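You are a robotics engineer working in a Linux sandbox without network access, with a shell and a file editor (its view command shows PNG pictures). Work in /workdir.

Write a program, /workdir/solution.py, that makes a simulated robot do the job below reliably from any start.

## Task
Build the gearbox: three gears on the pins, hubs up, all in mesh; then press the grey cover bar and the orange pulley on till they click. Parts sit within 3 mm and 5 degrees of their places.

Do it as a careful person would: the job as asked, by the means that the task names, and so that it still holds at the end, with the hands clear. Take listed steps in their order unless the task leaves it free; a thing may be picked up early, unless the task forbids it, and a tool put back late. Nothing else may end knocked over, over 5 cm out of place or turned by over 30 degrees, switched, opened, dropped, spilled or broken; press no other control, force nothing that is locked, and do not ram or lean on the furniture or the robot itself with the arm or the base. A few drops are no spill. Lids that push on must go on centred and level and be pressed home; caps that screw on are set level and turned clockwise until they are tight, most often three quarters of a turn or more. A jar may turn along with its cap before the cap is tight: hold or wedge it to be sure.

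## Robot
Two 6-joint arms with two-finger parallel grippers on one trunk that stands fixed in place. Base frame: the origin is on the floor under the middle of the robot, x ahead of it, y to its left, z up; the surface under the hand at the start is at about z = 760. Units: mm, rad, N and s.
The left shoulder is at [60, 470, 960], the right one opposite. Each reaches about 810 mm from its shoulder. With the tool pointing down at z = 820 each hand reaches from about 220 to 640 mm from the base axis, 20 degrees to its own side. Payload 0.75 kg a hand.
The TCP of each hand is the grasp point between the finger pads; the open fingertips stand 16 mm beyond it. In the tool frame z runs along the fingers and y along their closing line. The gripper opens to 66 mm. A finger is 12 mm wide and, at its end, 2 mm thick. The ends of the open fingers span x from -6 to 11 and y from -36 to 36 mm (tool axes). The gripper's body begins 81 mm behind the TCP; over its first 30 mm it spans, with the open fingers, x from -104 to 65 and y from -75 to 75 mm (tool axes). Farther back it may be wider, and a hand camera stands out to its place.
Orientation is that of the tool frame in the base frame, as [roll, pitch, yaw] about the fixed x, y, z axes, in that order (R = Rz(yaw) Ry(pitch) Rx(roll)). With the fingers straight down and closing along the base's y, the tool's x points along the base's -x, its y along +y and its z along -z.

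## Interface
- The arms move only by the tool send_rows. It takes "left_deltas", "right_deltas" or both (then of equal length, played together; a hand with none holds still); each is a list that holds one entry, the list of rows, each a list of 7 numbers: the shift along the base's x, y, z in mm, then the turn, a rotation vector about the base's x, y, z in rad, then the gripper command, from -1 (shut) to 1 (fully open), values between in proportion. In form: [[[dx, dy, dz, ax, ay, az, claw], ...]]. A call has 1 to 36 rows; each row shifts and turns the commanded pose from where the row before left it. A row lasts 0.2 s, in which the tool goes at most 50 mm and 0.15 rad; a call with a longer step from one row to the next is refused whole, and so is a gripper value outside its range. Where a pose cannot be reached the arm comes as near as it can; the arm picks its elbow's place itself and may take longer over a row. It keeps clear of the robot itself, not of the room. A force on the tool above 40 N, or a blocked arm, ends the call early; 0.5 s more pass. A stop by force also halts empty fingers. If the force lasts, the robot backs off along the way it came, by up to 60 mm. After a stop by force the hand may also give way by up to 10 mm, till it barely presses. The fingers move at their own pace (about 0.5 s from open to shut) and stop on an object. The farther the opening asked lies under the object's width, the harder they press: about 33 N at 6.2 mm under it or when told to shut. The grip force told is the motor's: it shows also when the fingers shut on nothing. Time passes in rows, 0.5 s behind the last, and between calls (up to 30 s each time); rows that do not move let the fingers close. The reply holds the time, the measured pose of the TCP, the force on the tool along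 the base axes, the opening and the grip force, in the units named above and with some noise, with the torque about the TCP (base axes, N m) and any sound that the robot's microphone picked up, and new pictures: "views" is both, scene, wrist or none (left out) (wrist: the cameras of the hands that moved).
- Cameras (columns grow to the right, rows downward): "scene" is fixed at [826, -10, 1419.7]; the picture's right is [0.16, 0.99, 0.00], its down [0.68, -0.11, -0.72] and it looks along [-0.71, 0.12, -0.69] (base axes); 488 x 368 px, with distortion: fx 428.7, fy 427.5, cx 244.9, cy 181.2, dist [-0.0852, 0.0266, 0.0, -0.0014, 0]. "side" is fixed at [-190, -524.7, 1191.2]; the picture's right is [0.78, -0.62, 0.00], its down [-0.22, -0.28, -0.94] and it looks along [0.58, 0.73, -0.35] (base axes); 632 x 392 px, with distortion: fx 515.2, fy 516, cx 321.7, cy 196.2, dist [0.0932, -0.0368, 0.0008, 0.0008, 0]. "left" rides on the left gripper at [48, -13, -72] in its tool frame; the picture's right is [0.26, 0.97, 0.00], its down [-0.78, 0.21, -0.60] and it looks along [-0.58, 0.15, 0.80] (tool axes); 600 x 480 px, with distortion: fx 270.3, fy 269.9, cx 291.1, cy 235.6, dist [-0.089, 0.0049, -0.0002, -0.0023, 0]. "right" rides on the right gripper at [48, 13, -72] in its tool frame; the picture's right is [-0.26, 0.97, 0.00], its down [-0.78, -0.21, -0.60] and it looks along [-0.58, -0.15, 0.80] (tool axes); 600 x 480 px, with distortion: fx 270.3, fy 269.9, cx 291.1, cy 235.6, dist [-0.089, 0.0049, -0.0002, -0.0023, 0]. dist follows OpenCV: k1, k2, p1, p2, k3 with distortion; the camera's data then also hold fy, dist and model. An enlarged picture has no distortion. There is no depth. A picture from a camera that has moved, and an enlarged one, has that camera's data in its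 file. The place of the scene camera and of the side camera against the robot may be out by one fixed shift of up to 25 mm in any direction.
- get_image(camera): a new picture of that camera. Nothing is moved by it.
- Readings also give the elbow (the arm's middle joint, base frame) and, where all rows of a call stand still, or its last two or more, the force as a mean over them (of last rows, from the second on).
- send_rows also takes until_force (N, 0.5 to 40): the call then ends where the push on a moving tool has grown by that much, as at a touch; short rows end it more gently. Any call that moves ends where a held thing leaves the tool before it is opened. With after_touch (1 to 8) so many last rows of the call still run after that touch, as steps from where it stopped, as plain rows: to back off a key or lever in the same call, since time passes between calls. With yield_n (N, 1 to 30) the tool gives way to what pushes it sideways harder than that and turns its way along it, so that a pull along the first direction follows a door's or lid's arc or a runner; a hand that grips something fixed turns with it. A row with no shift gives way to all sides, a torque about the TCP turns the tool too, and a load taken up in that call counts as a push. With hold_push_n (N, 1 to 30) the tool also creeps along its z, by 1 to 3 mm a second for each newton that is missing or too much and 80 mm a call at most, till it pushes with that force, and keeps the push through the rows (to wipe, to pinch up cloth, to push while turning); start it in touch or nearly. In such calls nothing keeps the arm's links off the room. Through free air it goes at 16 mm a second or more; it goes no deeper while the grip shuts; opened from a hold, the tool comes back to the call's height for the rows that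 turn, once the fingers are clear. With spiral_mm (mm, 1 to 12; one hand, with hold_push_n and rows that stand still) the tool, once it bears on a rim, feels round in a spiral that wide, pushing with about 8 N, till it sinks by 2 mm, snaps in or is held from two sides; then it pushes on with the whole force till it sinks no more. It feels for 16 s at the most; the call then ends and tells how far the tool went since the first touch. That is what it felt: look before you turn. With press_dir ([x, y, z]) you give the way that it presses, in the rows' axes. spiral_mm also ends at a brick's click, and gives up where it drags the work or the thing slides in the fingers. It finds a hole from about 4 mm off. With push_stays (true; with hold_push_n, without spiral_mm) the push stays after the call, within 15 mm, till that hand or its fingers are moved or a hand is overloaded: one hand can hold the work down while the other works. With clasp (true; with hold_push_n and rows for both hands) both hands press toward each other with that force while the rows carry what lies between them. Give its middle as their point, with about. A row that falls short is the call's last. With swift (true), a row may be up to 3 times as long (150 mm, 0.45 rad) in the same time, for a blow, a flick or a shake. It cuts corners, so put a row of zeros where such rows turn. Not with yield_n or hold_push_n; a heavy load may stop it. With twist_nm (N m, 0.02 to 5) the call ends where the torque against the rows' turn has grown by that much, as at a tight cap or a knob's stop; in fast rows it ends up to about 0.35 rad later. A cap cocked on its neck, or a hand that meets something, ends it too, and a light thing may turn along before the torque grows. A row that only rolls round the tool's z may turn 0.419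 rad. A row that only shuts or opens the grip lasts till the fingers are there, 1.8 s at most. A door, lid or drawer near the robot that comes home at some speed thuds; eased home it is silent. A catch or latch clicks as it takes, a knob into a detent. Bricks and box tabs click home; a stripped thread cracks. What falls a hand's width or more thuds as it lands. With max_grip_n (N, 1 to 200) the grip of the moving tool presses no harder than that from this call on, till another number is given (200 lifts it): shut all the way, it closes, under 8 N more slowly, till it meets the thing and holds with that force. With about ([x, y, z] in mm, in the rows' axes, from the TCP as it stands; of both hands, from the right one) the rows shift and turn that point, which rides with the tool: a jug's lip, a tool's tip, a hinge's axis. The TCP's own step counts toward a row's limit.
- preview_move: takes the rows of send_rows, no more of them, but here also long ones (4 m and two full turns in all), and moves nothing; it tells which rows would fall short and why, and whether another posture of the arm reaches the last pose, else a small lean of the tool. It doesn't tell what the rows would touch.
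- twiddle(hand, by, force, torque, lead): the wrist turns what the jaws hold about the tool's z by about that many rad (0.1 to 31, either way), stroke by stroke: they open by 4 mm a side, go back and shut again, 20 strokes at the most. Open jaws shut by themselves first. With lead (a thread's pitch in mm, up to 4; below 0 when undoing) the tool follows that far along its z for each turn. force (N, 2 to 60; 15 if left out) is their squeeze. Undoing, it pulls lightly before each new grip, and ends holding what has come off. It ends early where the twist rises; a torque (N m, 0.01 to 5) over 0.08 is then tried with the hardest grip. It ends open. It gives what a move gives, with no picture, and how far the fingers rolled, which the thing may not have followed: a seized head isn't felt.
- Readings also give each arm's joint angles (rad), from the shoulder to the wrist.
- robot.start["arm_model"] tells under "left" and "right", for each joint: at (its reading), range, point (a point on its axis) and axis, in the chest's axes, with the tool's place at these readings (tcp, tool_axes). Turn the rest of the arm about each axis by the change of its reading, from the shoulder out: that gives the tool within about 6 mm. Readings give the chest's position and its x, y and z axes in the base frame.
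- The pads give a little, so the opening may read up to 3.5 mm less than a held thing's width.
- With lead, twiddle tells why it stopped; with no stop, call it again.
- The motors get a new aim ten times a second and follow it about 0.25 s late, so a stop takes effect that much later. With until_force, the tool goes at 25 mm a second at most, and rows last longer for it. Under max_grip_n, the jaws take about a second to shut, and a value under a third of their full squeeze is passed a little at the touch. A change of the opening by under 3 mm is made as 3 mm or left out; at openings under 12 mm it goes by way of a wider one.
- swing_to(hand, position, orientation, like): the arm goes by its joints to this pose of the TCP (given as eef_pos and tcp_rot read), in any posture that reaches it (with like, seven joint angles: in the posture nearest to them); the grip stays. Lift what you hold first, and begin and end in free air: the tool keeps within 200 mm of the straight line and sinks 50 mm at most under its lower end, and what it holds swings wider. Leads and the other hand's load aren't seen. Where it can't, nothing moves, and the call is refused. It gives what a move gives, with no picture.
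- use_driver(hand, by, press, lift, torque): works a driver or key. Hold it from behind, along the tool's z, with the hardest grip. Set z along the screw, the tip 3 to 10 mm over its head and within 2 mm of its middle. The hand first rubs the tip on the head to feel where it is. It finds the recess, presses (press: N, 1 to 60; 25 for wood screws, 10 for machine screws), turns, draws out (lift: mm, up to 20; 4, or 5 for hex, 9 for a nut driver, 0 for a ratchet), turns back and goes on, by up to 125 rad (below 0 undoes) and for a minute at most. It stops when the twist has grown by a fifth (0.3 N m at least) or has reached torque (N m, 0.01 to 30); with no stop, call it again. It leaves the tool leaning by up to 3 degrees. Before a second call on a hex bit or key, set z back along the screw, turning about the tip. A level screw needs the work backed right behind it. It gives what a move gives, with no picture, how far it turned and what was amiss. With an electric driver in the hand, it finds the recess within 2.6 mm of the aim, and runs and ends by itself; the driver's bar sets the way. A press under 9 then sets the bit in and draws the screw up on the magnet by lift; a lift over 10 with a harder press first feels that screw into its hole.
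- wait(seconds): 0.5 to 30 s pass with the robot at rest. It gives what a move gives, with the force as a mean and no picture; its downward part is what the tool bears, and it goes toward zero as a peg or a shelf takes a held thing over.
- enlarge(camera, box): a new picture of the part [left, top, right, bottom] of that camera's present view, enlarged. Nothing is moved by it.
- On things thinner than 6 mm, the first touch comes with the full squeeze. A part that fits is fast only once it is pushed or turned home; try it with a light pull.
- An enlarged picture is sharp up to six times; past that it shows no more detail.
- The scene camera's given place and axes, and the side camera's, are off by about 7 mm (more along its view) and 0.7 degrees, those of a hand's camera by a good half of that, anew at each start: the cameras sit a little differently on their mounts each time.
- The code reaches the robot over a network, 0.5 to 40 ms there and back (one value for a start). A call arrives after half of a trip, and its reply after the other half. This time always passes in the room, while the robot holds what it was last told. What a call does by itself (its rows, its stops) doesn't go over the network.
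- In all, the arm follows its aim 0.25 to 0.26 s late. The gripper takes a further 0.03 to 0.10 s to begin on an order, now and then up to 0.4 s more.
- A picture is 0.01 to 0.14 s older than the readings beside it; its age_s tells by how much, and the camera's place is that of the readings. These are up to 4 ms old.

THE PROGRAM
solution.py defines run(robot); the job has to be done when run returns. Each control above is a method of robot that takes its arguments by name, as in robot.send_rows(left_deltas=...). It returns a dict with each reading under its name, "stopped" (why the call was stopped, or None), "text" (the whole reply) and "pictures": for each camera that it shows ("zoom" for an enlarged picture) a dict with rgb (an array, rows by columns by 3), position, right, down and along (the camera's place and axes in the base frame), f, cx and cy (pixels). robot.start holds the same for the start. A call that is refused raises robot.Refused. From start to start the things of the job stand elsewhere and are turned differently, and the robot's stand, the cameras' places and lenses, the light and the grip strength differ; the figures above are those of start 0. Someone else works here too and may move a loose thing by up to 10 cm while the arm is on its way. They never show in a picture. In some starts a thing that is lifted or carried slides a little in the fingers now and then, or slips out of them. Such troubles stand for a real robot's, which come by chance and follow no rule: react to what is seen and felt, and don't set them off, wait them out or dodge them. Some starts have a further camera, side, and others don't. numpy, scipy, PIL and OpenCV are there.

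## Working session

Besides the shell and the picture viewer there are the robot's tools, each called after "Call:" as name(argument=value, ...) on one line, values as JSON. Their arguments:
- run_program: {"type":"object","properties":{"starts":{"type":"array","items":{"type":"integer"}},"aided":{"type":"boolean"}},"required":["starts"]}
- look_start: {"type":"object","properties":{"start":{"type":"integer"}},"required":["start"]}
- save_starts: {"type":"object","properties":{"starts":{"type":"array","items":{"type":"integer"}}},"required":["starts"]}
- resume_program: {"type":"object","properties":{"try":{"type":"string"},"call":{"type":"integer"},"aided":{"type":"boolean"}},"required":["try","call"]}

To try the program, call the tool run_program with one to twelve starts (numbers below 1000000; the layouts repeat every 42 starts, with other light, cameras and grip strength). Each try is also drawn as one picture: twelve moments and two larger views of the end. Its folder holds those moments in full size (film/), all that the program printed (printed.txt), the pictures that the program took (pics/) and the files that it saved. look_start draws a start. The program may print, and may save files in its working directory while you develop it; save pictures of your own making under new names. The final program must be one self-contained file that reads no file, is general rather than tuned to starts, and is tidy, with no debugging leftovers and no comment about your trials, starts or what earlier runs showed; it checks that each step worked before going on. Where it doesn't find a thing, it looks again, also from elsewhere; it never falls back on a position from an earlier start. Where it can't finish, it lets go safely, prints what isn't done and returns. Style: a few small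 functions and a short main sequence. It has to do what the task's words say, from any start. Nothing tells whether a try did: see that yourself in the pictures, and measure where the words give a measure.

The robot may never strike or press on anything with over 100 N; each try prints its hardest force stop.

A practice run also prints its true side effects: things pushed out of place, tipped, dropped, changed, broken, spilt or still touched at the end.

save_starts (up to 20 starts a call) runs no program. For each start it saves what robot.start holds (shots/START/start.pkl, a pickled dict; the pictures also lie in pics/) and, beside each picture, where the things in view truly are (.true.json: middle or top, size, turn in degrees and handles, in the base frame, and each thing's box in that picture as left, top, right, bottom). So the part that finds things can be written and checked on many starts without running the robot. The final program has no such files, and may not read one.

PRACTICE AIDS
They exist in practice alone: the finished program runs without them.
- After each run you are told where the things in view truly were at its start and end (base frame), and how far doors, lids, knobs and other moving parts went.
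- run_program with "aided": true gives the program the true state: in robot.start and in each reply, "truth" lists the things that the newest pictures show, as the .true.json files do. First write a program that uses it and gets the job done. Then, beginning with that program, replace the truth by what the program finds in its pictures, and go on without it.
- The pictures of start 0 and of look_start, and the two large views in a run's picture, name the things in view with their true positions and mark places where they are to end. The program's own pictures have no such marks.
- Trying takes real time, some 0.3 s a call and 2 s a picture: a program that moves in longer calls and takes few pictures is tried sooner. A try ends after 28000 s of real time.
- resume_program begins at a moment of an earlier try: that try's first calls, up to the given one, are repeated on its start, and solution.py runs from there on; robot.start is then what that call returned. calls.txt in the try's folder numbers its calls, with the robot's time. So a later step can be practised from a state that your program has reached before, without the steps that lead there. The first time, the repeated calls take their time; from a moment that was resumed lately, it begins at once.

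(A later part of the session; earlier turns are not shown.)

Call:
run_program(starts=[6000,6001,6002,6003,6004,6005,6006,6007,6008,6009,6010,6011], aided=true)

```text
start 6000: the program ran to its end; ended at 383 s after 236 calls; force stops 0; side effects: none; picture: runs/065_start6000/film.png
truly, at the start (base frame, mm): gearbox base middle [338.0, -110.0, 794.0], turned 99.0 degrees; white gear middle [267.0, -299.0, 768.0], turned 153.0 degrees; red gear middle [383.0, 70.0, 768.0], turned 66.0 degrees; blue gear middle [325.0, 198.0, 776.0], turned 72.0 degrees; cover bar middle [252.0, 44.0, 764.0], turned -89.0 degrees; pulley middle [243.0, -136.0, 766.0], turned 178.0 degrees; test button middle [526.0, 138.0, 780.0], slid to -0.0 (shut 0.0, open 2.0); green practice board middle [495.0, -35.0, 774.0], turned -90.0 degrees; steel board holder middle [495.0, -35.0, 767.0], turned -90.0 degrees; yellow battery tester middle [545.0, 155.0, 774.0], turned -94.0 degrees; soldering iron middle [561.0, -156.0, 799.0], turned -90.0 degrees; soldering iron rest middle [560.0, -140.0, 783.0], turned -90.0 degrees; white battery charger middle [620.0, 15.0, 777.0], turned -88.0 degrees; yellow propeller middle [650.0, 270.0, 806.0], turned to -0.0 degrees (shut 0.0, open 360.0); soldering iron lead middle [673.0, -284.0, 766.0]; experiment board middle [600.0, 360.0, 780.0], turned -87.0 degrees
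truly, at the end (base frame, mm): gearbox base middle [338.0, -110.0, 794.0], turned 99.0 degrees; white gear middle [463.0, 18.0, 774.0], turned 83.0 degrees; red gear middle [404.0, 32.0, 768.0], turned 28.0 degrees; blue gear middle [325.0, 198.0, 776.0], turned 72.0 degrees; cover bar middle [252.0, 44.0, 764.0], turned -89.0 degrees; pulley middle [243.0, -136.0, 766.0], turned 178.0 degrees; empty white reel middle [435.0, -595.0, 772.0], turned -70.0 degrees; soldering iron middle [561.0, -156.0, 799.0], turned -90.0 degrees; test button middle [526.0, 138.0, 780.0], slid to -0.0 (shut 0.0, open 2.0); experiment board middle [600.0, 360.0, 780.0], turned -87.0 degrees; yellow battery tester middle [545.0, 155.0, 774.0], turned -94.0 degrees; top desk drawer middle [385.0, -519.0, 618.0], slid to 0.0 (shut 0.0, open 360.0); kitchen scale middle [610.0, -470.0, 769.0], turned -90.0 degrees; soldering iron rest middle [560.0, -140.0, 783.0], turned -90.0 degrees; mug middle [530.0, -670.0, 807.0], turned -120.0 degrees
truly, parts that move: test button slides from 0 (shut) to 2 (open) mm: -0 at the start, -0 to -0 on the way, -0 at the end; yellow propeller turns from 0 (shut) to 360 (open) degrees: -0 at the start, -0 to -0 on the way, -0 at the end; spray head slides from 0 (shut) to 5 (open) mm: -0 at the start, -0 to -0 on the way, -0 at the end; servo dial turns from 0 (shut) to 180 (open) degrees: 0 at the start, 0 to 0 on the way, 0 at the end; motor switch slides from 0 (shut) to 12 (open) mm: 0 at the start, 0 to 0 on the way, 0 at the end; yellow bell button slides from 0 (shut) to 2 (open) mm: -0 at the start, -0 to -0 on the way, -0 at the end; top desk drawer slides from 0 (shut) to 360 (open) mm: 0 at the start, 0 to 0 on the way, 0 at the end; board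 power switch slides from 0 (shut) to 12 (open) mm: 0 at the start, 0 to 0 on the way, 0 at the end
drop white gear c46 ([458.0, 34.0, 768.0], 0)
drop white gear c79 ([398.0, -86.0, 768.0], 0)
drop white gear c109 ([463.0, 18.0, 774.0], 25)
c163 #58 heard: thud
drop red gear c165 ([358.0, 27.0, 768.0], 0)
drop red gear c198 ([361.0, 129.0, 768.0], 0)
c233 #92 heard: thud
drop red gear c235 ([404.0, 32.0, 768.0], 0)

start 6001: the program ran to its end; ended at 310 s after 201 calls; force stops 0; side effects: none; picture: runs/065_start6001/film.png
truly, at the start (base frame, mm): gearbox base middle [457.0, -99.0, 794.0], turned 89.0 degrees; white gear middle [548.0, -113.0, 768.0], turned 99.0 degrees; red gear middle [459.0, 212.0, 768.0], turned -125.0 degrees; blue gear middle [459.0, 89.0, 776.0], turned 58.0 degrees; cover bar middle [371.0, -47.0, 764.0], turned -94.0 degrees; pulley middle [438.0, -225.0, 766.0], turned 86.0 degrees; soldering iron middle [661.0, -155.0, 799.0], turned -90.0 degrees; green practice board middle [595.0, -35.0, 774.0], turned -90.0 degrees; steel board holder middle [595.0, -35.0, 767.0], turned -90.0 degrees; soldering iron rest middle [660.0, -140.0, 783.0], turned -90.0 degrees; test button middle [626.0, 138.0, 780.0], slid to -0.0 (shut 0.0, open 2.0); yellow battery tester middle [645.0, 155.0, 774.0], turned -94.0 degrees; first bay contact spring middle [676.0, 30.0, 791.0], slid to -0.0 (shut 0.0, open 2.0); yellow bell button middle [652.0, 323.0, 779.0], slid to -0.0 (shut 0.0, open 2.0)
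truly, at the end (base frame, mm): gearbox base middle [454.0, -100.0, 794.0], turned 89.0 degrees; white gear middle [392.0, 203.0, 768.0], turned -44.0 degrees; red gear middle [407.0, 34.0, 772.0], turned -156.0 degrees; blue gear middle [459.0, 89.0, 776.0], turned 58.0 degrees; cover bar middle [371.0, -47.0, 764.0], turned -94.0 degrees; pulley middle [438.0, -225.0, 766.0], turned 86.0 degrees; empty white reel middle [535.0, -595.0, 772.0], turned -70.0 degrees; kitchen scale tare button middle [624.0, -525.0, 779.0], slid to -0.0 (shut 0.0, open 2.0)
truly, parts that move: test button slides from 0 (shut) to 2 (open) mm: -0 at the start, -0 to -0 on the way, -0 at the end; first bay contact spring slides from 0 (shut) to 2 (open) mm: -0 at the start, -0 to -0 on the way, -0 at the end; yellow bell button slides from 0 (shut) to 2 (open) mm: -0 at the start, -0 to -0 on the way, -0 at the end; motor switch slides from 0 (shut) to 12 (open) mm: 0 at the start, 0 to 0 on the way, 0 at the end; servo dial turns from 0 (shut) to 180 (open) degrees: 0 at the start, 0 to 0 on the way, 0 at the end; board power switch slides from 0 (shut) to 12 (open) mm: 0 at the start, 0 to 0 on the way, 0 at the end; spray head slides from 0 (shut) to 5 (open) mm: -0 at the start, -0 to -0 on the way, -0 at the end; kitchen scale tare button slides from 0 (shut) to 2 (open) mm: -0 at the start, -0 to -0 on the way, -0 at the end
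drop white gear c44 ([543.0, -78.0, 768.0], 0)
drop white gear c71 ([572.0, -131.0, 768.0], 0)
c95 #36 heard: thud
drop white gear c97 ([511.0, -82.0, 768.0], 0)
drop white gear c133 ([392.0, 203.0, 768.0], 180)
drop red gear c185 ([407.0, 34.0, 772.0], 12)

start 6002: the program ran to its end; ended at 491 s after 285 calls; force stops 0; side effects: none; picture: runs/065_start6002/film.png
truly, at the start (base frame, mm): gearbox base middle [334.0, -37.0, 794.0], turned -86.0 degrees; white gear middle [423.0, -4.0, 768.0], turned -177.0 degrees; red gear middle [414.0, 94.0, 768.0], turned -22.0 degrees; blue gear middle [375.0, 215.0, 776.0], turned -129.0 degrees; cover bar middle [243.0, 30.0, 764.0], turned -88.0 degrees; pulley middle [436.0, -153.0, 766.0], turned 110.0 degrees; test button middle [526.0, 138.0, 780.0], slid to -0.0 (shut 0.0, open 2.0); yellow battery tester middle [545.0, 155.0, 774.0], turned -94.0 degrees; yellow bell button middle [552.0, 323.0, 779.0], slid to -0.0 (shut 0.0, open 2.0); servo dial middle [552.0, 370.0, 790.0], turned to 0.0 degrees (shut 0.0, open 180.0); green practice board middle [495.0, -35.0, 774.0], turned -90.0 degrees; steel board holder middle [495.0, -35.0, 767.0], turned -90.0 degrees; yellow propeller middle [650.0, 270.0, 806.0], turned to -0.0 degrees (shut 0.0, open 360.0); motor switch middle [543.0, 419.0, 782.0], slid to 0.0 (shut 0.0, open 12.0); experiment board middle [600.0, 360.0, 780.0], turned -87.0 degrees; servo arm middle [655.0, 335.0, 798.0], turned to 0.0 degrees (shut 0.0, open 180.0)
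truly, at the end (base frame, mm): gearbox base middle [334.0, -37.0, 794.0], turned -86.0 degrees; white gear middle [360.0, 177.0, 768.0], turned 159.0 degrees; red gear middle [407.0, 40.0, 768.0], turned 30.0 degrees; blue gear middle [377.0, 219.0, 776.0], turned -129.0 degrees; cover bar middle [243.0, 30.0, 764.0], turned -88.0 degrees; pulley middle [436.0, -153.0, 766.0], turned 110.0 degrees; servo dial middle [552.0, 370.0, 790.0], turned to 0.0 degrees (shut 0.0, open 180.0); motor switch middle [543.0, 419.0, 782.0], slid to 0.0 (shut 0.0, open 12.0); empty white reel middle [435.0, -595.0, 772.0], turned -70.0 degrees; board power switch middle [541.0, 457.0, 782.0], slid to 0.0 (shut 0.0, open 12.0); yellow bell button middle [552.0, 323.0, 779.0], slid to -0.0 (shut 0.0, open 2.0); kitchen scale tare button middle [524.0, -525.0, 779.0], slid to -0.0 (shut 0.0, open 2.0); soldering iron middle [561.0, -155.0, 799.0], turned -90.0 degrees; experiment board middle [600.0, 360.0, 780.0], turned -87.0 degrees; test button middle [526.0, 138.0, 780.0], slid to -0.0 (shut 0.0, open 2.0); yellow battery tester middle [545.0, 155.0, 774.0], turned -94.0 degrees
truly, parts that move: test button slides from 0 (shut) to 2 (open) mm: -0 at the start, -0 to -0 on the way, -0 at the end; yellow bell button slides from 0 (shut) to 2 (open) mm: -0 at the start, -0 to -0 on the way, -0 at the end; servo dial turns from 0 (shut) to 180 (open) degrees: 0 at the start, 0 to 0 on the way, 0 at the end; yellow propeller turns from 0 (shut) to 360 (open) degrees: -0 at the start, -0 to -0 on the way, -0 at the end; motor switch slides from 0 (shut) to 12 (open) mm: 0 at the start, 0 to 0 on the way, 0 at the end; servo arm turns from 0 (shut) to 180 (open) degrees: 0 at the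 start, 0 to 0 on the way, 0 at the end; board power switch slides from 0 (shut) to 12 (open) mm: 0 at the start, 0 to 0 on the way, 0 at the end; kitchen scale tare button slides from 0 (shut) to 2 (open) mm: -0 at the start, -0 to -0 on the way, -0 at the end
skip white gear the white gear is not where it was
drop white gear c64 ([344.0, 125.0, 768.0], 0)
drop white gear c93 ([333.0, -223.0, 768.0], 0)
drop white gear c126 ([306.0, 175.0, 768.0], 0)
drop white gear c153 ([248.0, -159.0, 768.0], 0)
c181 #74 heard: thud
drop white gear c183 ([360.0, 177.0, 768.0], 0)
c207 #85 heard: thud
drop red gear c209 ([426.0, 58.0, 768.0], 0)
drop red gear c236 ([263.0, 187.0, 768.0], 0)
c267 #110 heard: thud
drop red gear c269 ([407.0, 40.0, 768.0], 180)

start 6003: the program ran to its end; ended at 330 s after 209 calls; force stops 0; side effects: none; picture: runs/065_start6003/film.png
truly, at the start (base frame, mm): gearbox base middle [370.0, -67.0, 794.0], turned -65.0 degrees; white gear middle [290.0, -211.0, 768.0], turned 121.0 degrees; red gear middle [369.0, 81.0, 768.0], turned 174.0 degrees; blue gear middle [458.0, 84.0, 776.0], turned -6.0 degrees; cover bar middle [379.0, 197.0, 764.0], turned -4.0 degrees; pulley middle [365.0, -281.0, 766.0], turned 63.0 degrees; green practice board middle [495.0, -35.0, 774.0], turned -90.0 degrees; steel board holder middle [495.0, -35.0, 767.0], turned -90.0 degrees; soldering iron middle [561.0, -155.0, 799.0], turned -90.0 degrees; test button middle [526.0, 138.0, 780.0], slid to -0.0 (shut 0.0, open 2.0); yellow bell button middle [552.0, 323.0, 779.0], slid to -0.0 (shut 0.0, open 2.0); soldering iron rest middle [560.0, -140.0, 783.0], turned -90.0 degrees; servo dial middle [552.0, 370.0, 790.0], turned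 to 0.0 degrees (shut 0.0, open 180.0); yellow battery tester middle [545.0, 155.0, 774.0], turned -94.0 degrees; motor switch middle [543.0, 419.0, 782.0], slid to 0.0 (shut 0.0, open 12.0); yellow propeller middle [650.0, 270.0, 806.0], turned to -0.0 degrees (shut 0.0, open 360.0)
truly, at the end (base frame, mm): gearbox base middle [370.0, -67.0, 794.0], turned -65.0 degrees; white gear middle [320.0, 94.0, 770.0], turned 104.0 degrees; red gear middle [369.0, 81.0, 768.0], turned 174.0 degrees; blue gear middle [361.0, -11.0, 819.0], turned -4.0 degrees; cover bar middle [379.0, 197.0, 764.0], turned -4.0 degrees; pulley middle [365.0, -281.0, 766.0], turned 63.0 degrees; servo dial middle [552.0, 370.0, 790.0], turned to 0.0 degrees (shut 0.0, open 180.0); motor switch middle [543.0, 419.0, 782.0], slid to 0.0 (shut 0.0, open 12.0); empty white reel middle [435.0, -595.0, 772.0], turned -70.0 degrees; board power switch middle [541.0, 457.0, 782.0], slid to 0.0 (shut 0.0, open 12.0); yellow bell button middle [552.0, 323.0, 779.0], slid to -0.0 (shut 0.0, open 2.0); kitchen scale tare button middle [524.0, -525.0, 779.0], slid to -0.0 (shut 0.0, open 2.0); soldering iron middle [561.0, -155.0, 799.0], turned -90.0 degrees; experiment board middle [600.0, 360.0, 780.0], turned -87.0 degrees; test button middle [526.0, 138.0, 780.0], slid to -0.0 (shut 0.0, open 2.0); top desk drawer middle [385.0, -519.0, 618.0], slid to 0.0 (shut 0.0, open 360.0)
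truly, parts that move: test button slides from 0 (shut) to 2 (open) mm: -0 at the start, -0 to -0 on the way, -0 at the end; yellow bell button slides from 0 (shut) to 2 (open) mm: -0 at the start, -0 to -0 on the way, -0 at the end; servo dial turns from 0 (shut) to 180 (open) degrees: 0 at the start, 0 to 0 on the way, 0 at the end; motor switch slides from 0 (shut) to 12 (open) mm: 0 at the start, 0 to 0 on the way, 0 at the end; yellow propeller turns from 0 (shut) to 360 (open) degrees: -0 at the start, -0 to -0 on the way, -0 at the end; board power switch slides from 0 (shut) to 12 (open) mm: 0 at the start, 0 to 0 on the way, 0 at the end; kitchen scale tare button slides from 0 (shut) to 2 (open) mm: -0 at the start, -0 to -0 on the way, -0 at the end; spray head slides from 0 (shut) to 5 (open) mm: -0 at the start, -0 to -0 on the way, -0 at the end
drop white gear c47 ([288.0, 129.0, 768.0], 0)
drop white gear c77 ([288.0, -24.0, 768.0], 0)
c103 #41 heard: thud
drop white gear c105 ([285.0, 34.0, 768.0], 0)
drop white gear c132 ([320.0, 94.0, 770.0], 135)
drop blue gear c192 ([361.0, -11.0, 819.0], 42)

start 6004: the program ran to its end; ended at 252 s after 159 calls; force stops 0; side effects: none; picture: runs/065_start6004/film.png
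truly, at the start (base frame, mm): gearbox base middle [385.0, -41.0, 794.0], turned -80.0 degrees; white gear middle [417.0, -173.0, 768.0], turned -15.0 degrees; red gear middle [316.0, 124.0, 768.0], turned 8.0 degrees; blue gear middle [389.0, 107.0, 776.0], turned -4.0 degrees; cover bar middle [267.0, -58.0, 764.0], turned -70.0 degrees; pulley middle [316.0, -187.0, 766.0], turned 132.0 degrees; test button middle [526.0, 138.0, 780.0], slid to -0.0 (shut 0.0, open 2.0); green practice board middle [495.0, -35.0, 774.0], turned -90.0 degrees; steel board holder middle [495.0, -35.0, 767.0], turned -90.0 degrees; yellow battery tester middle [545.0, 155.0, 774.0], turned -94.0 degrees; soldering iron middle [561.0, -155.0, 799.0], turned -90.0 degrees; soldering iron rest middle [560.0, -140.0, 783.0], turned -90.0 degrees; yellow bell button middle [552.0, 323.0, 779.0], slid to -0.0 (shut 0.0, open 2.0); servo dial middle [552.0, 370.0, 790.0], turned to 0.0 degrees (shut 0.0, open 180.0)
truly, at the end (base frame, mm): gearbox base middle [385.0, -41.0, 794.0], turned -80.0 degrees; white gear middle [268.0, -13.0, 774.0], turned -7.0 degrees; red gear middle [316.0, 124.0, 768.0], turned 8.0 degrees; blue gear middle [416.0, 44.0, 773.0], turned 171.0 degrees; cover bar middle [266.0, -59.0, 764.0], turned -69.0 degrees; pulley middle [316.0, -187.0, 766.0], turned 132.0 degrees; empty white reel middle [435.0, -595.0, 772.0], turned -70.0 degrees; servo dial middle [552.0, 370.0, 790.0], turned to 0.0 degrees (shut 0.0, open 180.0); motor switch middle [543.0, 419.0, 782.0], slid to 0.0 (shut 0.0, open 12.0); yellow bell button middle [552.0, 323.0, 779.0], slid to -0.0 (shut 0.0, open 2.0); board power switch middle [541.0, 457.0, 782.0], slid to 0.0 (shut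 0.0, open 12.0); test button middle [526.0, 138.0, 780.0], slid to -0.0 (shut 0.0, open 2.0); experiment board middle [600.0, 360.0, 780.0], turned -87.0 degrees; yellow battery tester middle [545.0, 155.0, 774.0], turned -94.0 degrees; mug middle [530.0, -670.0, 807.0], turned -120.0 degrees; kitchen scale tare button middle [524.0, -525.0, 779.0], slid to -0.0 (shut 0.0, open 2.0)
truly, parts that move: test button slides from 0 (shut) to 2 (open) mm: -0 at the start, -0 to -0 on the way, -0 at the end; yellow bell button slides from 0 (shut) to 2 (open) mm: -0 at the start, -0 to -0 on the way, -0 at the end; servo dial turns from 0 (shut) to 180 (open) degrees: 0 at the start, 0 to 0 on the way, 0 at the end; motor switch slides from 0 (shut) to 12 (open) mm: 0 at the start, 0 to 0 on the way, 0 at the end; board power switch slides from 0 (shut) to 12 (open) mm: 0 at the start, 0 to 0 on the way, 0 at the end; kitchen scale tare button slides from 0 (shut) to 2 (open) mm: -0 at the start, -0 to -0 on the way, -0 at the end; spray head slides from 0 (shut) to 5 (open) mm: -0 at the start, -0 to -0 on the way, -0 at the end; soldering switch slides from 0 (shut) to 12 (open) mm: 0 at the start, 0 to 0 on the way, 0 at the end
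c43 #13 heard: thud
drop white gear c45 ([313.0, -20.0, 768.0], 0)
skip white gear the white gear is not where it was
drop white gear c87 ([268.0, -13.0, 774.0], 23)
drop blue gear c143 ([416.0, 44.0, 773.0], 127)

start 6005: the program ran to its end; ended at 381 s after 233 calls; force stops 0; side effects: none; picture: runs/065_start6005/film.png
truly, at the start (base frame, mm): gearbox base middle [434.0, 99.0, 794.0], turned -88.0 degrees; white gear middle [330.0, 229.0, 768.0], turned 78.0 degrees; red gear middle [424.0, -86.0, 768.0], turned 83.0 degrees; blue gear middle [490.0, 298.0, 776.0], turned 102.0 degrees; cover bar middle [310.0, -4.0, 764.0], turned 105.0 degrees; pulley middle [508.0, 223.0, 766.0], turned -97.0 degrees; test button middle [576.0, 288.0, 780.0], slid to -0.0 (shut 0.0, open 2.0); green practice board middle [545.0, 115.0, 774.0], turned -90.0 degrees; steel board holder middle [545.0, 115.0, 767.0], turned -90.0 degrees; yellow battery tester middle [595.0, 305.0, 774.0], turned -94.0 degrees; soldering iron middle [611.0, -5.0, 799.0], turned -90.0 degrees; soldering iron rest middle [610.0, 10.0, 783.0], turned -90.0 degrees; white battery charger middle [670.0, 165.0, 777.0], turned -88.0 degrees; yellow bell button middle [602.0, 473.0, 779.0], slid to -0.0 (shut 0.0, open 2.0); yellow propeller middle [700.0, 420.0, 806.0], turned to -0.0 degrees (shut 0.0, open 360.0); servo dial middle [602.0, 520.0, 790.0], turned to 0.0 degrees (shut 0.0, open 180.0)
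truly, at the end (base frame, mm): gearbox base middle [434.0, 99.0, 794.0], turned -88.0 degrees; white gear middle [352.0, -191.0, 768.0], turned 169.0 degrees; red gear middle [373.0, -54.0, 768.0], turned -132.0 degrees; blue gear middle [490.0, 298.0, 776.0], turned 102.0 degrees; cover bar middle [310.0, -4.0, 764.0], turned 105.0 degrees; pulley middle [508.0, 223.0, 766.0], turned -97.0 degrees; empty white reel middle [485.0, -445.0, 772.0], turned -70.0 degrees; kitchen scale tare button middle [574.0, -375.0, 779.0], slid to -0.0 (shut 0.0, open 2.0); test button middle [576.0, 288.0, 780.0], slid to -0.0 (shut 0.0, open 2.0); mug middle [580.0, -520.0, 807.0], turned -120.0 degrees; yellow battery tester middle [595.0, 305.0, 774.0], turned -94.0 degrees; top desk drawer middle [435.0, -369.0, 618.0], slid to 0.0 (shut 0.0, open 360.0); yellow bell button middle [602.0, 473.0, 779.0], slid to -0.0 (shut 0.0, open 2.0); servo dial middle [602.0, 520.0, 790.0], turned to 0.0 degrees (shut 0.0, open 180.0); green practice board middle [545.0, 115.0, 774.0], turned -90.0 degrees
truly, parts that move: test button slides from 0 (shut) to 2 (open) mm: -0 at the start, -0 to -0 on the way, -0 at the end; yellow bell button slides from 0 (shut) to 2 (open) mm: -0 at the start, -0 to -0 on the way, -0 at the end; yellow propeller turns from 0 (shut) to 360 (open) degrees: -0 at the start, -0 to -0 on the way, -0 at the end; servo dial turns from 0 (shut) to 180 (open) degrees: 0 at the start, 0 to 0 on the way, 0 at the end; kitchen scale tare button slides from 0 (shut) to 2 (open) mm: -0 at the start, -0 to -0 on the way, -0 at the end; top desk drawer slides from 0 (shut) to 360 (open) mm: 0 at the start, 0 to 0 on the way, 0 at the end; tester contact spring slides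 from 0 (shut) to 2 (open) mm: -0 at the start, -0 to -0 on the way, -0 at the end; spray head slides from 0 (shut) to 5 (open) mm: -0 at the start, -0 to -0 on the way, -0 at the end
drop white gear c48 ([327.0, -257.0, 768.0], 0)
skip white gear the white gear is not where it was
drop white gear c97 ([421.0, 225.0, 768.0], 0)
drop white gear c124 ([352.0, -191.0, 768.0], 180)
drop red gear c174 ([469.0, -47.0, 768.0], 0)
drop red gear c204 ([385.0, -62.0, 768.0], 0)
drop red gear c232 ([373.0, -54.0, 768.0], 0)

start 6006: the program ran to its end; ended at 406 s after 245 calls; force stops 0; side effects: none; picture: runs/065_start6006/film.png
truly, at the start (base frame, mm): gearbox base middle [349.0, 6.0, 794.0], turned -108.0 degrees; white gear middle [283.0, -140.0, 768.0], turned 37.0 degrees; red gear middle [411.0, 170.0, 768.0], turned 39.0 degrees; blue gear middle [408.0, 276.0, 776.0], turned 179.0 degrees; cover bar middle [255.0, 77.0, 764.0], turned -92.0 degrees; pulley middle [433.0, -122.0, 766.0], turned 89.0 degrees; tester contact spring middle [521.0, 232.0, 785.0], slid to -0.0 (shut 0.0, open 2.0); test button middle [526.0, 188.0, 780.0], slid to -0.0 (shut 0.0, open 2.0); green practice board middle [495.0, 15.0, 774.0], turned -90.0 degrees; yellow battery tester middle [545.0, 205.0, 774.0], turned -94.0 degrees; soldering iron middle [561.0, -105.0, 799.0], turned -90.0 degrees; steel board holder middle [495.0, 15.0, 767.0], turned -90.0 degrees; yellow bell button middle [552.0, 373.0, 779.0], slid to -0.0 (shut 0.0, open 2.0); soldering iron rest middle [560.0, -90.0, 783.0], turned -90.0 degrees; servo dial middle [552.0, 420.0, 790.0], turned to 0.0 degrees (shut 0.0, open 180.0); first bay contact spring middle [576.0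, 80.0, 791.0], slid to -0.0 (shut 0.0, open 2.0)
truly, at the end (base frame, mm): gearbox base middle [349.0, 6.0, 794.0], turned -108.0 degrees; white gear middle [257.0, -117.0, 770.0], turned -11.0 degrees; red gear middle [225.0, -8.0, 773.0], turned -36.0 degrees; blue gear middle [408.0, 276.0, 776.0], turned 179.0 degrees; cover bar middle [255.0, 77.0, 764.0], turned -92.0 degrees; pulley middle [433.0, -122.0, 766.0], turned 89.0 degrees; empty white reel middle [435.0, -545.0, 772.0], turned -70.0 degrees; tester contact spring middle [521.0, 232.0, 785.0], slid to -0.0 (shut 0.0, open 2.0); mug middle [530.0, -620.0, 807.0], turned -120.0 degrees; servo dial middle [552.0, 420.0, 790.0], turned to 0.0 degrees (shut 0.0, open 180.0); yellow bell button middle [552.0, 373.0, 779.0], slid to -0.0 (shut 0.0, open 2.0); motor switch middle [543.0, 469.0, 782.0], slid to 0.0 (shut 0.0, open 12.0); test button middle [526.0, 188.0, 780.0], slid to -0.0 (shut 0.0, open 2.0); board power switch middle [541.0, 507.0, 782.0], slid to 0.0 (shut 0.0, open 12.0); yellow battery tester middle [545.0, 205.0, 774.0], turned -94.0 degrees; experiment board middle [600.0, 410.0, 780.0], turned -87.0 degrees
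truly, parts that move: tester contact spring slides from 0 (shut) to 2 (open) mm: -0 at the start, -0 to -0 on the way, -0 at the end; test button slides from 0 (shut) to 2 (open) mm: -0 at the start, -0 to -0 on the way, -0 at the end; yellow bell button slides from 0 (shut) to 2 (open) mm: -0 at the start, -0 to -0 on the way, -0 at the end; servo dial turns from 0 (shut) to 180 (open) degrees: 0 at the start, 0 to 0 on the way, 0 at the end; first bay contact spring slides from 0 (shut) to 2 (open) mm: -0 at the start, -0 to -0 on the way, -0 at the end; second bay contact spring slides from 0 (shut) to 2 (open) mm: -0 at the start, -0 to -0 on the way, -0 at the end; motor switch slides from 0 (shut) to 12 (open) mm: 0 at the start, 0 to 0 on the way, 0 at the end; board power switch slides from 0 (shut) to 12 (open) mm: 0 at the start, 0 to 0 on the way, 0 at the end
drop white gear c51 ([258.0, -117.0, 768.0], 0)
drop white gear c77 ([266.0, -129.0, 768.0], 0)
drop white gear c104 ([265.0, -111.0, 770.0], 135)
drop red gear c159 ([253.0, -157.0, 768.0], 0)
drop red gear c195 ([321.0, -187.0, 768.0], 0)
drop red gear c229 ([225.0, -8.0, 773.0], 13)

start 6007: the program ran to its end; ended at 261 s after 174 calls; force stops 0; side effects: none; picture: runs/065_start6007/film.png
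truly, at the start (base frame, mm): gearbox base middle [448.0, 96.0, 794.0], turned -85.0 degrees; white gear middle [377.0, 301.0, 768.0], turned -45.0 degrees; red gear middle [353.0, 117.0, 768.0], turned 3.0 degrees; blue gear middle [317.0, 23.0, 776.0], turned 9.0 degrees; cover bar middle [362.0, -139.0, 764.0], turned -153.0 degrees; pulley middle [510.0, -28.0, 766.0], turned -113.0 degrees; green practice board middle [545.0, 115.0, 774.0], turned -90.0 degrees; steel board holder middle [545.0, 115.0, 767.0], turned -90.0 degrees; test button middle [576.0, 288.0, 780.0], slid to -0.0 (shut 0.0, open 2.0); soldering iron middle [611.0, -6.0, 799.0], turned -90.0 degrees; yellow battery tester middle [595.0, 305.0, 774.0], turned -94.0 degrees; soldering iron rest middle [610.0, 10.0, 783.0], turned -90.0 degrees; white battery charger middle [670.0, 165.0, 777.0], turned -88.0 degrees; empty white reel middle [485.0, -445.0, 772.0], turned -70.0 degrees
truly, at the end (base frame, mm): gearbox base middle [448.0, 96.0, 794.0], turned -85.0 degrees; white gear middle [373.0, -127.0, 776.0], turned 95.0 degrees; red gear middle [353.0, 117.0, 768.0], turned 3.0 degrees; blue gear middle [323.0, -27.0, 776.0], turned 0.0 degrees; cover bar middle [362.0, -139.0, 764.0], turned -153.0 degrees; pulley middle [510.0, -28.0, 766.0], turned -113.0 degrees; empty white reel middle [485.0, -445.0, 772.0], turned -70.0 degrees; kitchen scale tare button middle [574.0, -375.0, 779.0], slid to -0.0 (shut 0.0, open 2.0); test button middle [576.0, 288.0, 780.0], slid to -0.0 (shut 0.0, open 2.0); mug middle [580.0, -520.0, 807.0], turned -120.0 degrees; yellow battery tester middle [595.0, 305.0, 774.0], turned -94.0 degrees; top desk drawer middle [435.0, -369.0, 618.0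], slid to 0.0 (shut 0.0, open 360.0); green practice board middle [545.0, 115.0, 774.0], turned -90.0 degrees; steel board holder middle [545.0, 115.0, 767.0], turned -90.0 degrees; motor switch middle [593.0, 569.0, 782.0], slid to 0.0 (shut 0.0, open 12.0)
truly, parts that move: test button slides from 0 (shut) to 2 (open) mm: -0 at the start, -0 to -0 on the way, -0 at the end; motor switch slides from 0 (shut) to 12 (open) mm: 0 at the start, 0 to 0 on the way, 0 at the end; yellow bell button slides from 0 (shut) to 2 (open) mm: -0 at the start, -0 to -0 on the way, -0 at the end; board power switch slides from 0 (shut) to 12 (open) mm: 0 at the start, 0 to 0 on the way, 0 at the end; servo dial turns from 0 (shut) to 180 (open) degrees: 0 at the start, 0 to 0 on the way, 0 at the end; top desk drawer slides from 0 (shut) to 360 (open) mm: 0 at the start, 0 to 0 on the way, 0 at the end; kitchen scale tare button slides from 0 (shut) to 2 (open) mm: -0 at the start, -0 to -0 on the way, -0 at the end; spray head slides from 0 (shut) to 5 (open) mm: -0 at the start, -0 to -0 on the way, -0 at the end
skip white gear the white gear is not where it was
c65 #22 heard: thud
drop white gear c67 ([373.0, -127.0, 776.0], 180)
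c115 #34 heard: thud
drop blue gear c117 ([330.0, 0.0, 776.0], 0)
drop blue gear c145 ([339.0, -10.0, 776.0], 0)
c171 #58 heard: thud
drop blue gear c173 ([323.0, -27.0, 776.0], 0)

start 6008: the program ran to its end; ended at 338 s after 218 calls; force stops 0; side effects: none; picture: runs/065_start6008/film.png
truly, at the start (base frame, mm): gearbox base middle [394.0, -11.0, 794.0], turned -83.0 degrees; white gear middle [403.0, -151.0, 768.0], turned 153.0 degrees; red gear middle [441.0, 140.0, 768.0], turned 175.0 degrees; blue gear middle [362.0, 132.0, 776.0], turned 119.0 degrees; cover bar middle [258.0, -83.0, 764.0], turned 78.0 degrees; pulley middle [322.0, -233.0, 766.0], turned 144.0 degrees; tester contact spring middle [521.0, 182.0, 785.0], slid to -0.0 (shut 0.0, open 2.0); test button middle [526.0, 138.0, 780.0], slid to -0.0 (shut 0.0, open 2.0); yellow battery tester middle [545.0, 155.0, 774.0], turned -94.0 degrees; green practice board middle [495.0, -35.0, 774.0], turned -90.0 degrees; steel board holder middle [495.0, -35.0, 767.0], turned -90.0 degrees; first bay contact spring middle [576.0, 30.0, 791.0], slid to -0.0 (shut 0.0, open 2.0); yellow bell button middle [552.0, 323.0, 779.0], slid to -0.0 (shut 0.0, open 2.0); second bay contact spring middle [577.0, -4.0, 791.0], slid to -0.0 (shut 0.0, open 2.0); servo dial middle [553.0, 369.0, 790.0], turned to 0.0 degrees (shut 0.0, open 180.0); soldering iron middle [561.0, -156.0, 799.0], turned -90.0 degrees
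truly, at the end (base frame, mm): gearbox base middle [394.0, -11.0, 794.0], turned -83.0 degrees; white gear middle [242.0, 134.0, 770.0], turned -40.0 degrees; red gear middle [300.0, -31.0, 772.0], turned 174.0 degrees; blue gear middle [362.0, 132.0, 776.0], turned 119.0 degrees; cover bar middle [257.0, -83.0, 764.0], turned 78.0 degrees; pulley middle [322.0, -233.0, 766.0], turned 144.0 degrees; servo dial middle [553.0, 369.0, 790.0], turned to 0.0 degrees (shut 0.0, open 180.0); motor switch middle [543.0, 419.0, 782.0], slid to 0.0 (shut 0.0, open 12.0); board power switch middle [541.0, 457.0, 782.0], slid to 0.0 (shut 0.0, open 12.0); yellow bell button middle [552.0, 323.0, 779.0], slid to -0.0 (shut 0.0, open 2.0); empty white reel middle [435.0, -595.0, 772.0], turned -70.0 degrees; tester contact spring middle [521.0, 182.0, 785.0], slid to -0.0 (shut 0.0, open 2.0); kitchen scale tare button middle [524.0, -525.0, 779.0], slid to -0.0 (shut 0.0, open 2.0); soldering iron middle [561.0, -156.0, 799.0], turned -90.0 degrees; experiment board middle [600.0, 360.0, 780.0], turned -87.0 degrees; test button middle [526.0, 138.0, 780.0], slid to -0.0 (shut 0.0, open 2.0)
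truly, parts that move: tester contact spring slides from 0 (shut) to 2 (open) mm: -0 at the start, -0 to -0 on the way, -0 at the end; test button slides from 0 (shut) to 2 (open) mm: -0 at the start, -0 to -0 on the way, -0 at the end; first bay contact spring slides from 0 (shut) to 2 (open) mm: -0 at the start, -0 to -0 on the way, -0 at the end; yellow bell button slides from 0 (shut) to 2 (open) mm: -0 at the start, -0 to -0 on the way, -0 at the end; second bay contact spring slides from 0 (shut) to 2 (open) mm: -0 at the start, -0 to -0 on the way, -0 at the end; servo dial turns from 0 (shut) to 180 (open) degrees: 0 at the start, 0 to 0 on the way, 0 at the end; motor switch slides from 0 (shut) to 12 (open) mm: 0 at the start, 0 to 0 on the way, 0 at the end; board power switch slides from 0 (shut) to 12 (open) mm: 0 at the start, 0 to 0 on the way, 0 at the end
c52 #15 heard: thud
drop white gear c54 ([318.0, -8.0, 768.0], 0)
drop white gear c83 ([238.0, 146.0, 768.0], 0)
drop white gear c111 ([247.0, 122.0, 770.0], 135)
drop red gear c168 ([280.0, 131.0, 768.0], 0)
drop red gear c202 ([300.0, -31.0, 772.0], 12)

start 6009: the program ran to its end; ended at 219 s after 142 calls; force stops 0; side effects: none; picture: runs/065_start6009/film.png
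truly, at the start (base frame, mm): gearbox base middle [367.0, 21.0, 794.0], turned -108.0 degrees; white gear middle [509.0, -100.0, 768.0], turned 180.0 degrees; red gear middle [352.0, -115.0, 768.0], turned -164.0 degrees; blue gear middle [403.0, 182.0, 776.0], turned 63.0 degrees; cover bar middle [505.0, 159.0, 764.0], turned -75.0 degrees; pulley middle [476.0, 33.0, 766.0], turned -151.0 degrees; soldering iron middle [611.0, -105.0, 799.0], turned -90.0 degrees; soldering iron rest middle [610.0, -90.0, 783.0], turned -90.0 degrees; green practice board middle [545.0, 15.0, 774.0], turned -90.0 degrees; steel board holder middle [545.0, 15.0, 767.0], turned -90.0 degrees; second bay contact spring middle [627.0, 46.0, 791.0], slid to -0.0 (shut 0.0, open 2.0); test button middle [576.0, 188.0, 780.0], slid to -0.0 (shut 0.0, open 2.0); first bay contact spring middle [626.0, 80.0, 791.0], slid to -0.0 (shut 0.0, open 2.0); yellow battery tester middle [595.0, 205.0, 774.0], turned -94.0 degrees; soldering iron lead middle [723.0, -234.0, 766.0]; kitchen scale middle [660.0, -420.0, 769.0], turned -90.0 degrees
truly, at the end (base frame, mm): gearbox base middle [367.0, 21.0, 794.0], turned -108.0 degrees; white gear middle [389.0, 0.0, 798.0], turned -162.0 degrees; red gear middle [352.0, -115.0, 768.0], turned -164.0 degrees; blue gear middle [453.0, 45.0, 781.0], turned 70.0 degrees; cover bar middle [505.0, 159.0, 764.0], turned -75.0 degrees; pulley middle [476.0, 33.0, 766.0], turned -151.0 degrees; empty white reel middle [485.0, -545.0, 772.0], turned -70.0 degrees; servo dial middle [602.0, 420.0, 790.0], turned to 0.0 degrees (shut 0.0, open 180.0); yellow bell button middle [602.0, 373.0, 779.0], slid to -0.0 (shut 0.0, open 2.0); mug middle [580.0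, -620.0, 807.0], turned -120.0 degrees; motor switch middle [593.0, 469.0, 782.0], slid to 0.0 (shut 0.0, open 12.0); board power switch middle [591.0, 507.0, 782.0], slid to 0.0 (shut 0.0, open 12.0); test button middle [576.0, 188.0, 780.0], slid to -0.0 (shut 0.0, open 2.0); yellow battery tester middle [595.0, 205.0, 774.0], turned -94.0 degrees; top desk drawer middle [435.0, -469.0, 618.0], slid to 0.0 (shut 0.0, open 360.0)
truly, parts that move: second bay contact spring slides from 0 (shut) to 2 (open) mm: -0 at the start, -0 to -0 on the way, -0 at the end; test button slides from 0 (shut) to 2 (open) mm: -0 at the start, -0 to -0 on the way, -0 at the end; first bay contact spring slides from 0 (shut) to 2 (open) mm: -0 at the start, -0 to -0 on the way, -0 at the end; servo dial turns from 0 (shut) to 180 (open) degrees: 0 at the start, 0 to 0 on the way, 0 at the end; yellow bell button slides from 0 (shut) to 2 (open) mm: -0 at the start, -0 to -0 on the way, -0 at the end; motor switch slides from 0 (shut) to 12 (open) mm: 0 at the start, 0 to 0 on the way, 0 at the end; board power switch slides from 0 (shut) to 12 (open) mm: 0 at the start, 0 to 0 on the way, 0 at the end; top desk drawer slides from 0 (shut) to 360 (open) mm: 0 at the start, 0 to 0 on the way, 0 at the end
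skip white gear the white gear is not where it was
drop white gear c68 ([389.0, 0.0, 798.0], 0)
drop blue gear c126 ([453.0, 45.0, 781.0], 108)

start 6010: the program ran to its end; ended at 290 s after 198 calls; force stops 0; side effects: none; picture: runs/065_start6010/film.png
truly, at the start (base frame, mm): gearbox base middle [375.0, -24.0, 794.0], turned -88.0 degrees; white gear middle [319.0, -261.0, 768.0], turned 123.0 degrees; red gear middle [458.0, 176.0, 768.0], turned 175.0 degrees; blue gear middle [425.0, -180.0, 776.0], turned 87.0 degrees; cover bar middle [294.0, -101.0, 764.0], turned -86.0 degrees; pulley middle [298.0, 129.0, 766.0], turned 112.0 degrees; green practice board middle [495.0, -35.0, 774.0], turned -90.0 degrees; steel board holder middle [495.0, -35.0, 767.0], turned -90.0 degrees; soldering iron middle [561.0, -155.0, 799.0], turned -90.0 degrees; soldering iron rest middle [560.0, -140.0, 783.0], turned -90.0 degrees; tester contact spring middle [521.0, 182.0, 785.0], slid to -0.0 (shut 0.0, open 2.0); test button middle [526.0, 138.0, 780.0], slid to -0.0 (shut 0.0, open 2.0); first bay contact spring middle [576.0, 30.0, 791.0], slid to -0.0 (shut 0.0, open 2.0); yellow battery tester middle [545.0, 155.0, 774.0], turned -94.0 degrees; white battery charger middle [620.0, 15.0, 777.0], turned -88.0 degrees; yellow bell button middle [552.0, 323.0, 779.0], slid to -0.0 (shut 0.0, open 2.0)
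truly, at the end (base frame, mm): gearbox base middle [375.0, -24.0, 794.0], turned -88.0 degrees; white gear middle [220.0, 55.0, 768.0], turned 84.0 degrees; red gear middle [330.0, 133.0, 775.0], turned 170.0 degrees; blue gear middle [425.0, -180.0, 776.0], turned 87.0 degrees; cover bar middle [294.0, -101.0, 764.0], turned -86.0 degrees; pulley middle [298.0, 129.0, 766.0], turned 112.0 degrees; servo dial middle [552.0, 370.0, 790.0], turned to 0.0 degrees (shut 0.0, open 180.0); yellow bell button middle [552.0, 323.0, 779.0], slid to -0.0 (shut 0.0, open 2.0); empty white reel middle [435.0, -595.0, 772.0], turned -70.0 degrees; kitchen scale tare button middle [524.0, -525.0, 779.0], slid to -0.0 (shut 0.0, open 2.0); tester contact spring middle [521.0, 182.0, 785.0], slid to -0.0 (shut 0.0, open 2.0); soldering iron middle [561.0, -155.0, 799.0], turned -90.0 degrees; experiment board middle [600.0, 360.0, 780.0], turned -87.0 degrees; test button middle [526.0, 138.0, 780.0], slid to -0.0 (shut 0.0, open 2.0); yellow battery tester middle [545.0, 155.0, 774.0], turned -94.0 degrees; kitchen scale middle [610.0, -470.0, 769.0], turned -90.0 degrees
truly, parts that move: tester contact spring slides from 0 (shut) to 2 (open) mm: -0 at the start, -0 to -0 on the way, -0 at the end; test button slides from 0 (shut) to 2 (open) mm: -0 at the start, -0 to -0 on the way, -0 at the end; first bay contact spring slides from 0 (shut) to 2 (open) mm: -0 at the start, -0 to -0 on the way, -0 at the end; yellow bell button slides from 0 (shut) to 2 (open) mm: -0 at the start, -0 to -0 on the way, -0 at the end; servo dial turns from 0 (shut) to 180 (open) degrees: 0 at the start, 0 to 0 on the way, 0 at the end; motor switch slides from 0 (shut) to 12 (open) mm: 0 at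 the start, 0 to 0 on the way, 0 at the end; kitchen scale tare button slides from 0 (shut) to 2 (open) mm: -0 at the start, -0 to -0 on the way, -0 at the end; top desk drawer slides from 0 (shut) to 360 (open) mm: 0 at the start, 0 to 0 on the way, 0 at the end
c42 #13 heard: thud
drop white gear c44 ([247.0, -11.0, 768.0], 0)
drop white gear c72 ([260.0, 33.0, 768.0], 0)
drop white gear c99 ([220.0, 55.0, 768.0], 0)
drop red gear c149 ([358.0, 218.0, 768.0], 0)
drop red gear c182 ([330.0, 133.0, 775.0], 20)

start 6011: the program ran to its end; ended at 441 s after 275 calls; force stops 0; side effects: none; picture: runs/065_start6011/film.png
truly, at the start (base frame, mm): gearbox base middle [335.0, -58.0, 794.0], turned -92.0 degrees; white gear middle [320.0, -246.0, 768.0], turned 101.0 degrees; red gear middle [347.0, 115.0, 768.0], turned -179.0 degrees; blue gear middle [279.0, 184.0, 776.0], turned 75.0 degrees; cover bar middle [248.0, 47.0, 764.0], turned -105.0 degrees; pulley middle [445.0, -158.0, 766.0], turned 137.0 degrees; green practice board middle [495.0, -35.0, 774.0], turned -90.0 degrees; steel board holder middle [495.0, -35.0, 767.0], turned -90.0 degrees; tester contact spring middle [521.0, 182.0, 785.0], slid to -0.0 (shut 0.0, open 2.0); test button middle [526.0, 138.0, 780.0], slid to -0.0 (shut 0.0, open 2.0); soldering iron middle [561.0, -155.0, 799.0], turned -90.0 degrees; yellow battery tester middle [545.0, 155.0, 774.0], turned -94.0 degrees; soldering iron rest middle [560.0, -140.0, 783.0], turned -90.0 degrees; yellow bell button middle [552.0, 323.0, 779.0], slid to -0.0 (shut 0.0, open 2.0); servo dial middle [552.0, 370.0, 790.0], turned to 0.0 degrees (shut 0.0, open 180.0); yellow propeller middle [650.0, 270.0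, 806.0], turned to -0.0 degrees (shut 0.0, open 360.0)
truly, at the end (base frame, mm): gearbox base middle [335.0, -58.0, 794.0], turned -92.0 degrees; white gear middle [444.0, 71.0, 768.0], turned 45.0 degrees; red gear middle [347.0, 115.0, 768.0], turned -179.0 degrees; blue gear middle [406.0, 187.0, 776.0], turned 40.0 degrees; cover bar middle [248.0, 47.0, 764.0], turned -105.0 degrees; pulley middle [445.0, -158.0, 766.0], turned 137.0 degrees; servo dial middle [552.0, 370.0, 790.0], turned to 0.0 degrees (shut 0.0, open 180.0); motor switch middle [543.0, 419.0, 782.0], slid to 0.0 (shut 0.0, open 12.0); empty white reel middle [435.0, -595.0, 772.0], turned -70.0 degrees; yellow bell button middle [552.0, 323.0, 779.0], slid to -0.0 (shut 0.0, open 2.0); tester contact spring middle [521.0, 182.0, 785.0], slid to -0.0 (shut 0.0, open 2.0); soldering iron middle [561.0, -155.0, 799.0], turned -90.0 degrees; test button middle [526.0, 138.0, 780.0], slid to -0.0 (shut 0.0, open 2.0); experiment board middle [600.0, 360.0, 780.0], turned -87.0 degrees; yellow battery tester middle [545.0, 155.0, 774.0], turned -94.0 degrees; top desk drawer middle [385.0, -519.0, 618.0], slid to 0.0 (shut 0.0, open 360.0)
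truly, parts that move: tester contact spring slides from 0 (shut) to 2 (open) mm: -0 at the start, -0 to -0 on the way, -0 at the end; test button slides from 0 (shut) to 2 (open) mm: -0 at the start, -0 to -0 on the way, -0 at the end; yellow bell button slides from 0 (shut) to 2 (open) mm: -0 at the start, -0 to -0 on the way, -0 at the end; servo dial turns from 0 (shut) to 180 (open) degrees: 0 at the start, 0 to 0 on the way, 0 at the end; yellow propeller turns from 0 (shut) to 360 (open) degrees: -0 at the start, -0 to -0 on the way, -0 at the end; motor switch slides from 0 (shut) to 12 (open) mm: 0 at the start, 0 to 0 on the way, 0 at the end; board power switch slides from 0 (shut) to 12 (open) mm: 0 at the start, 0 to 0 on the way, 0 at the end; top desk drawer slides from 0 (shut) to 360 (open) mm: 0 at the start, 0 to 0 on the way, 0 at the end
drop white gear c46 ([488.0, 173.0, 768.0], 0)
c72 #26 heard: thud
drop white gear c74 ([443.0, 123.0, 768.0], 0)
drop white gear c102 ([430.0, 101.0, 768.0], 0)
c132 #52 heard: thud
drop white gear c134 ([424.0, 97.0, 768.0], 0)
drop white gear c162 ([444.0, 71.0, 768.0], 180)
drop blue gear c213 ([391.0, 189.0, 776.0], 0)
skip blue gear the blue gear is not where it was
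drop blue gear c274 ([406.0, 187.0, 776.0], 0)
```

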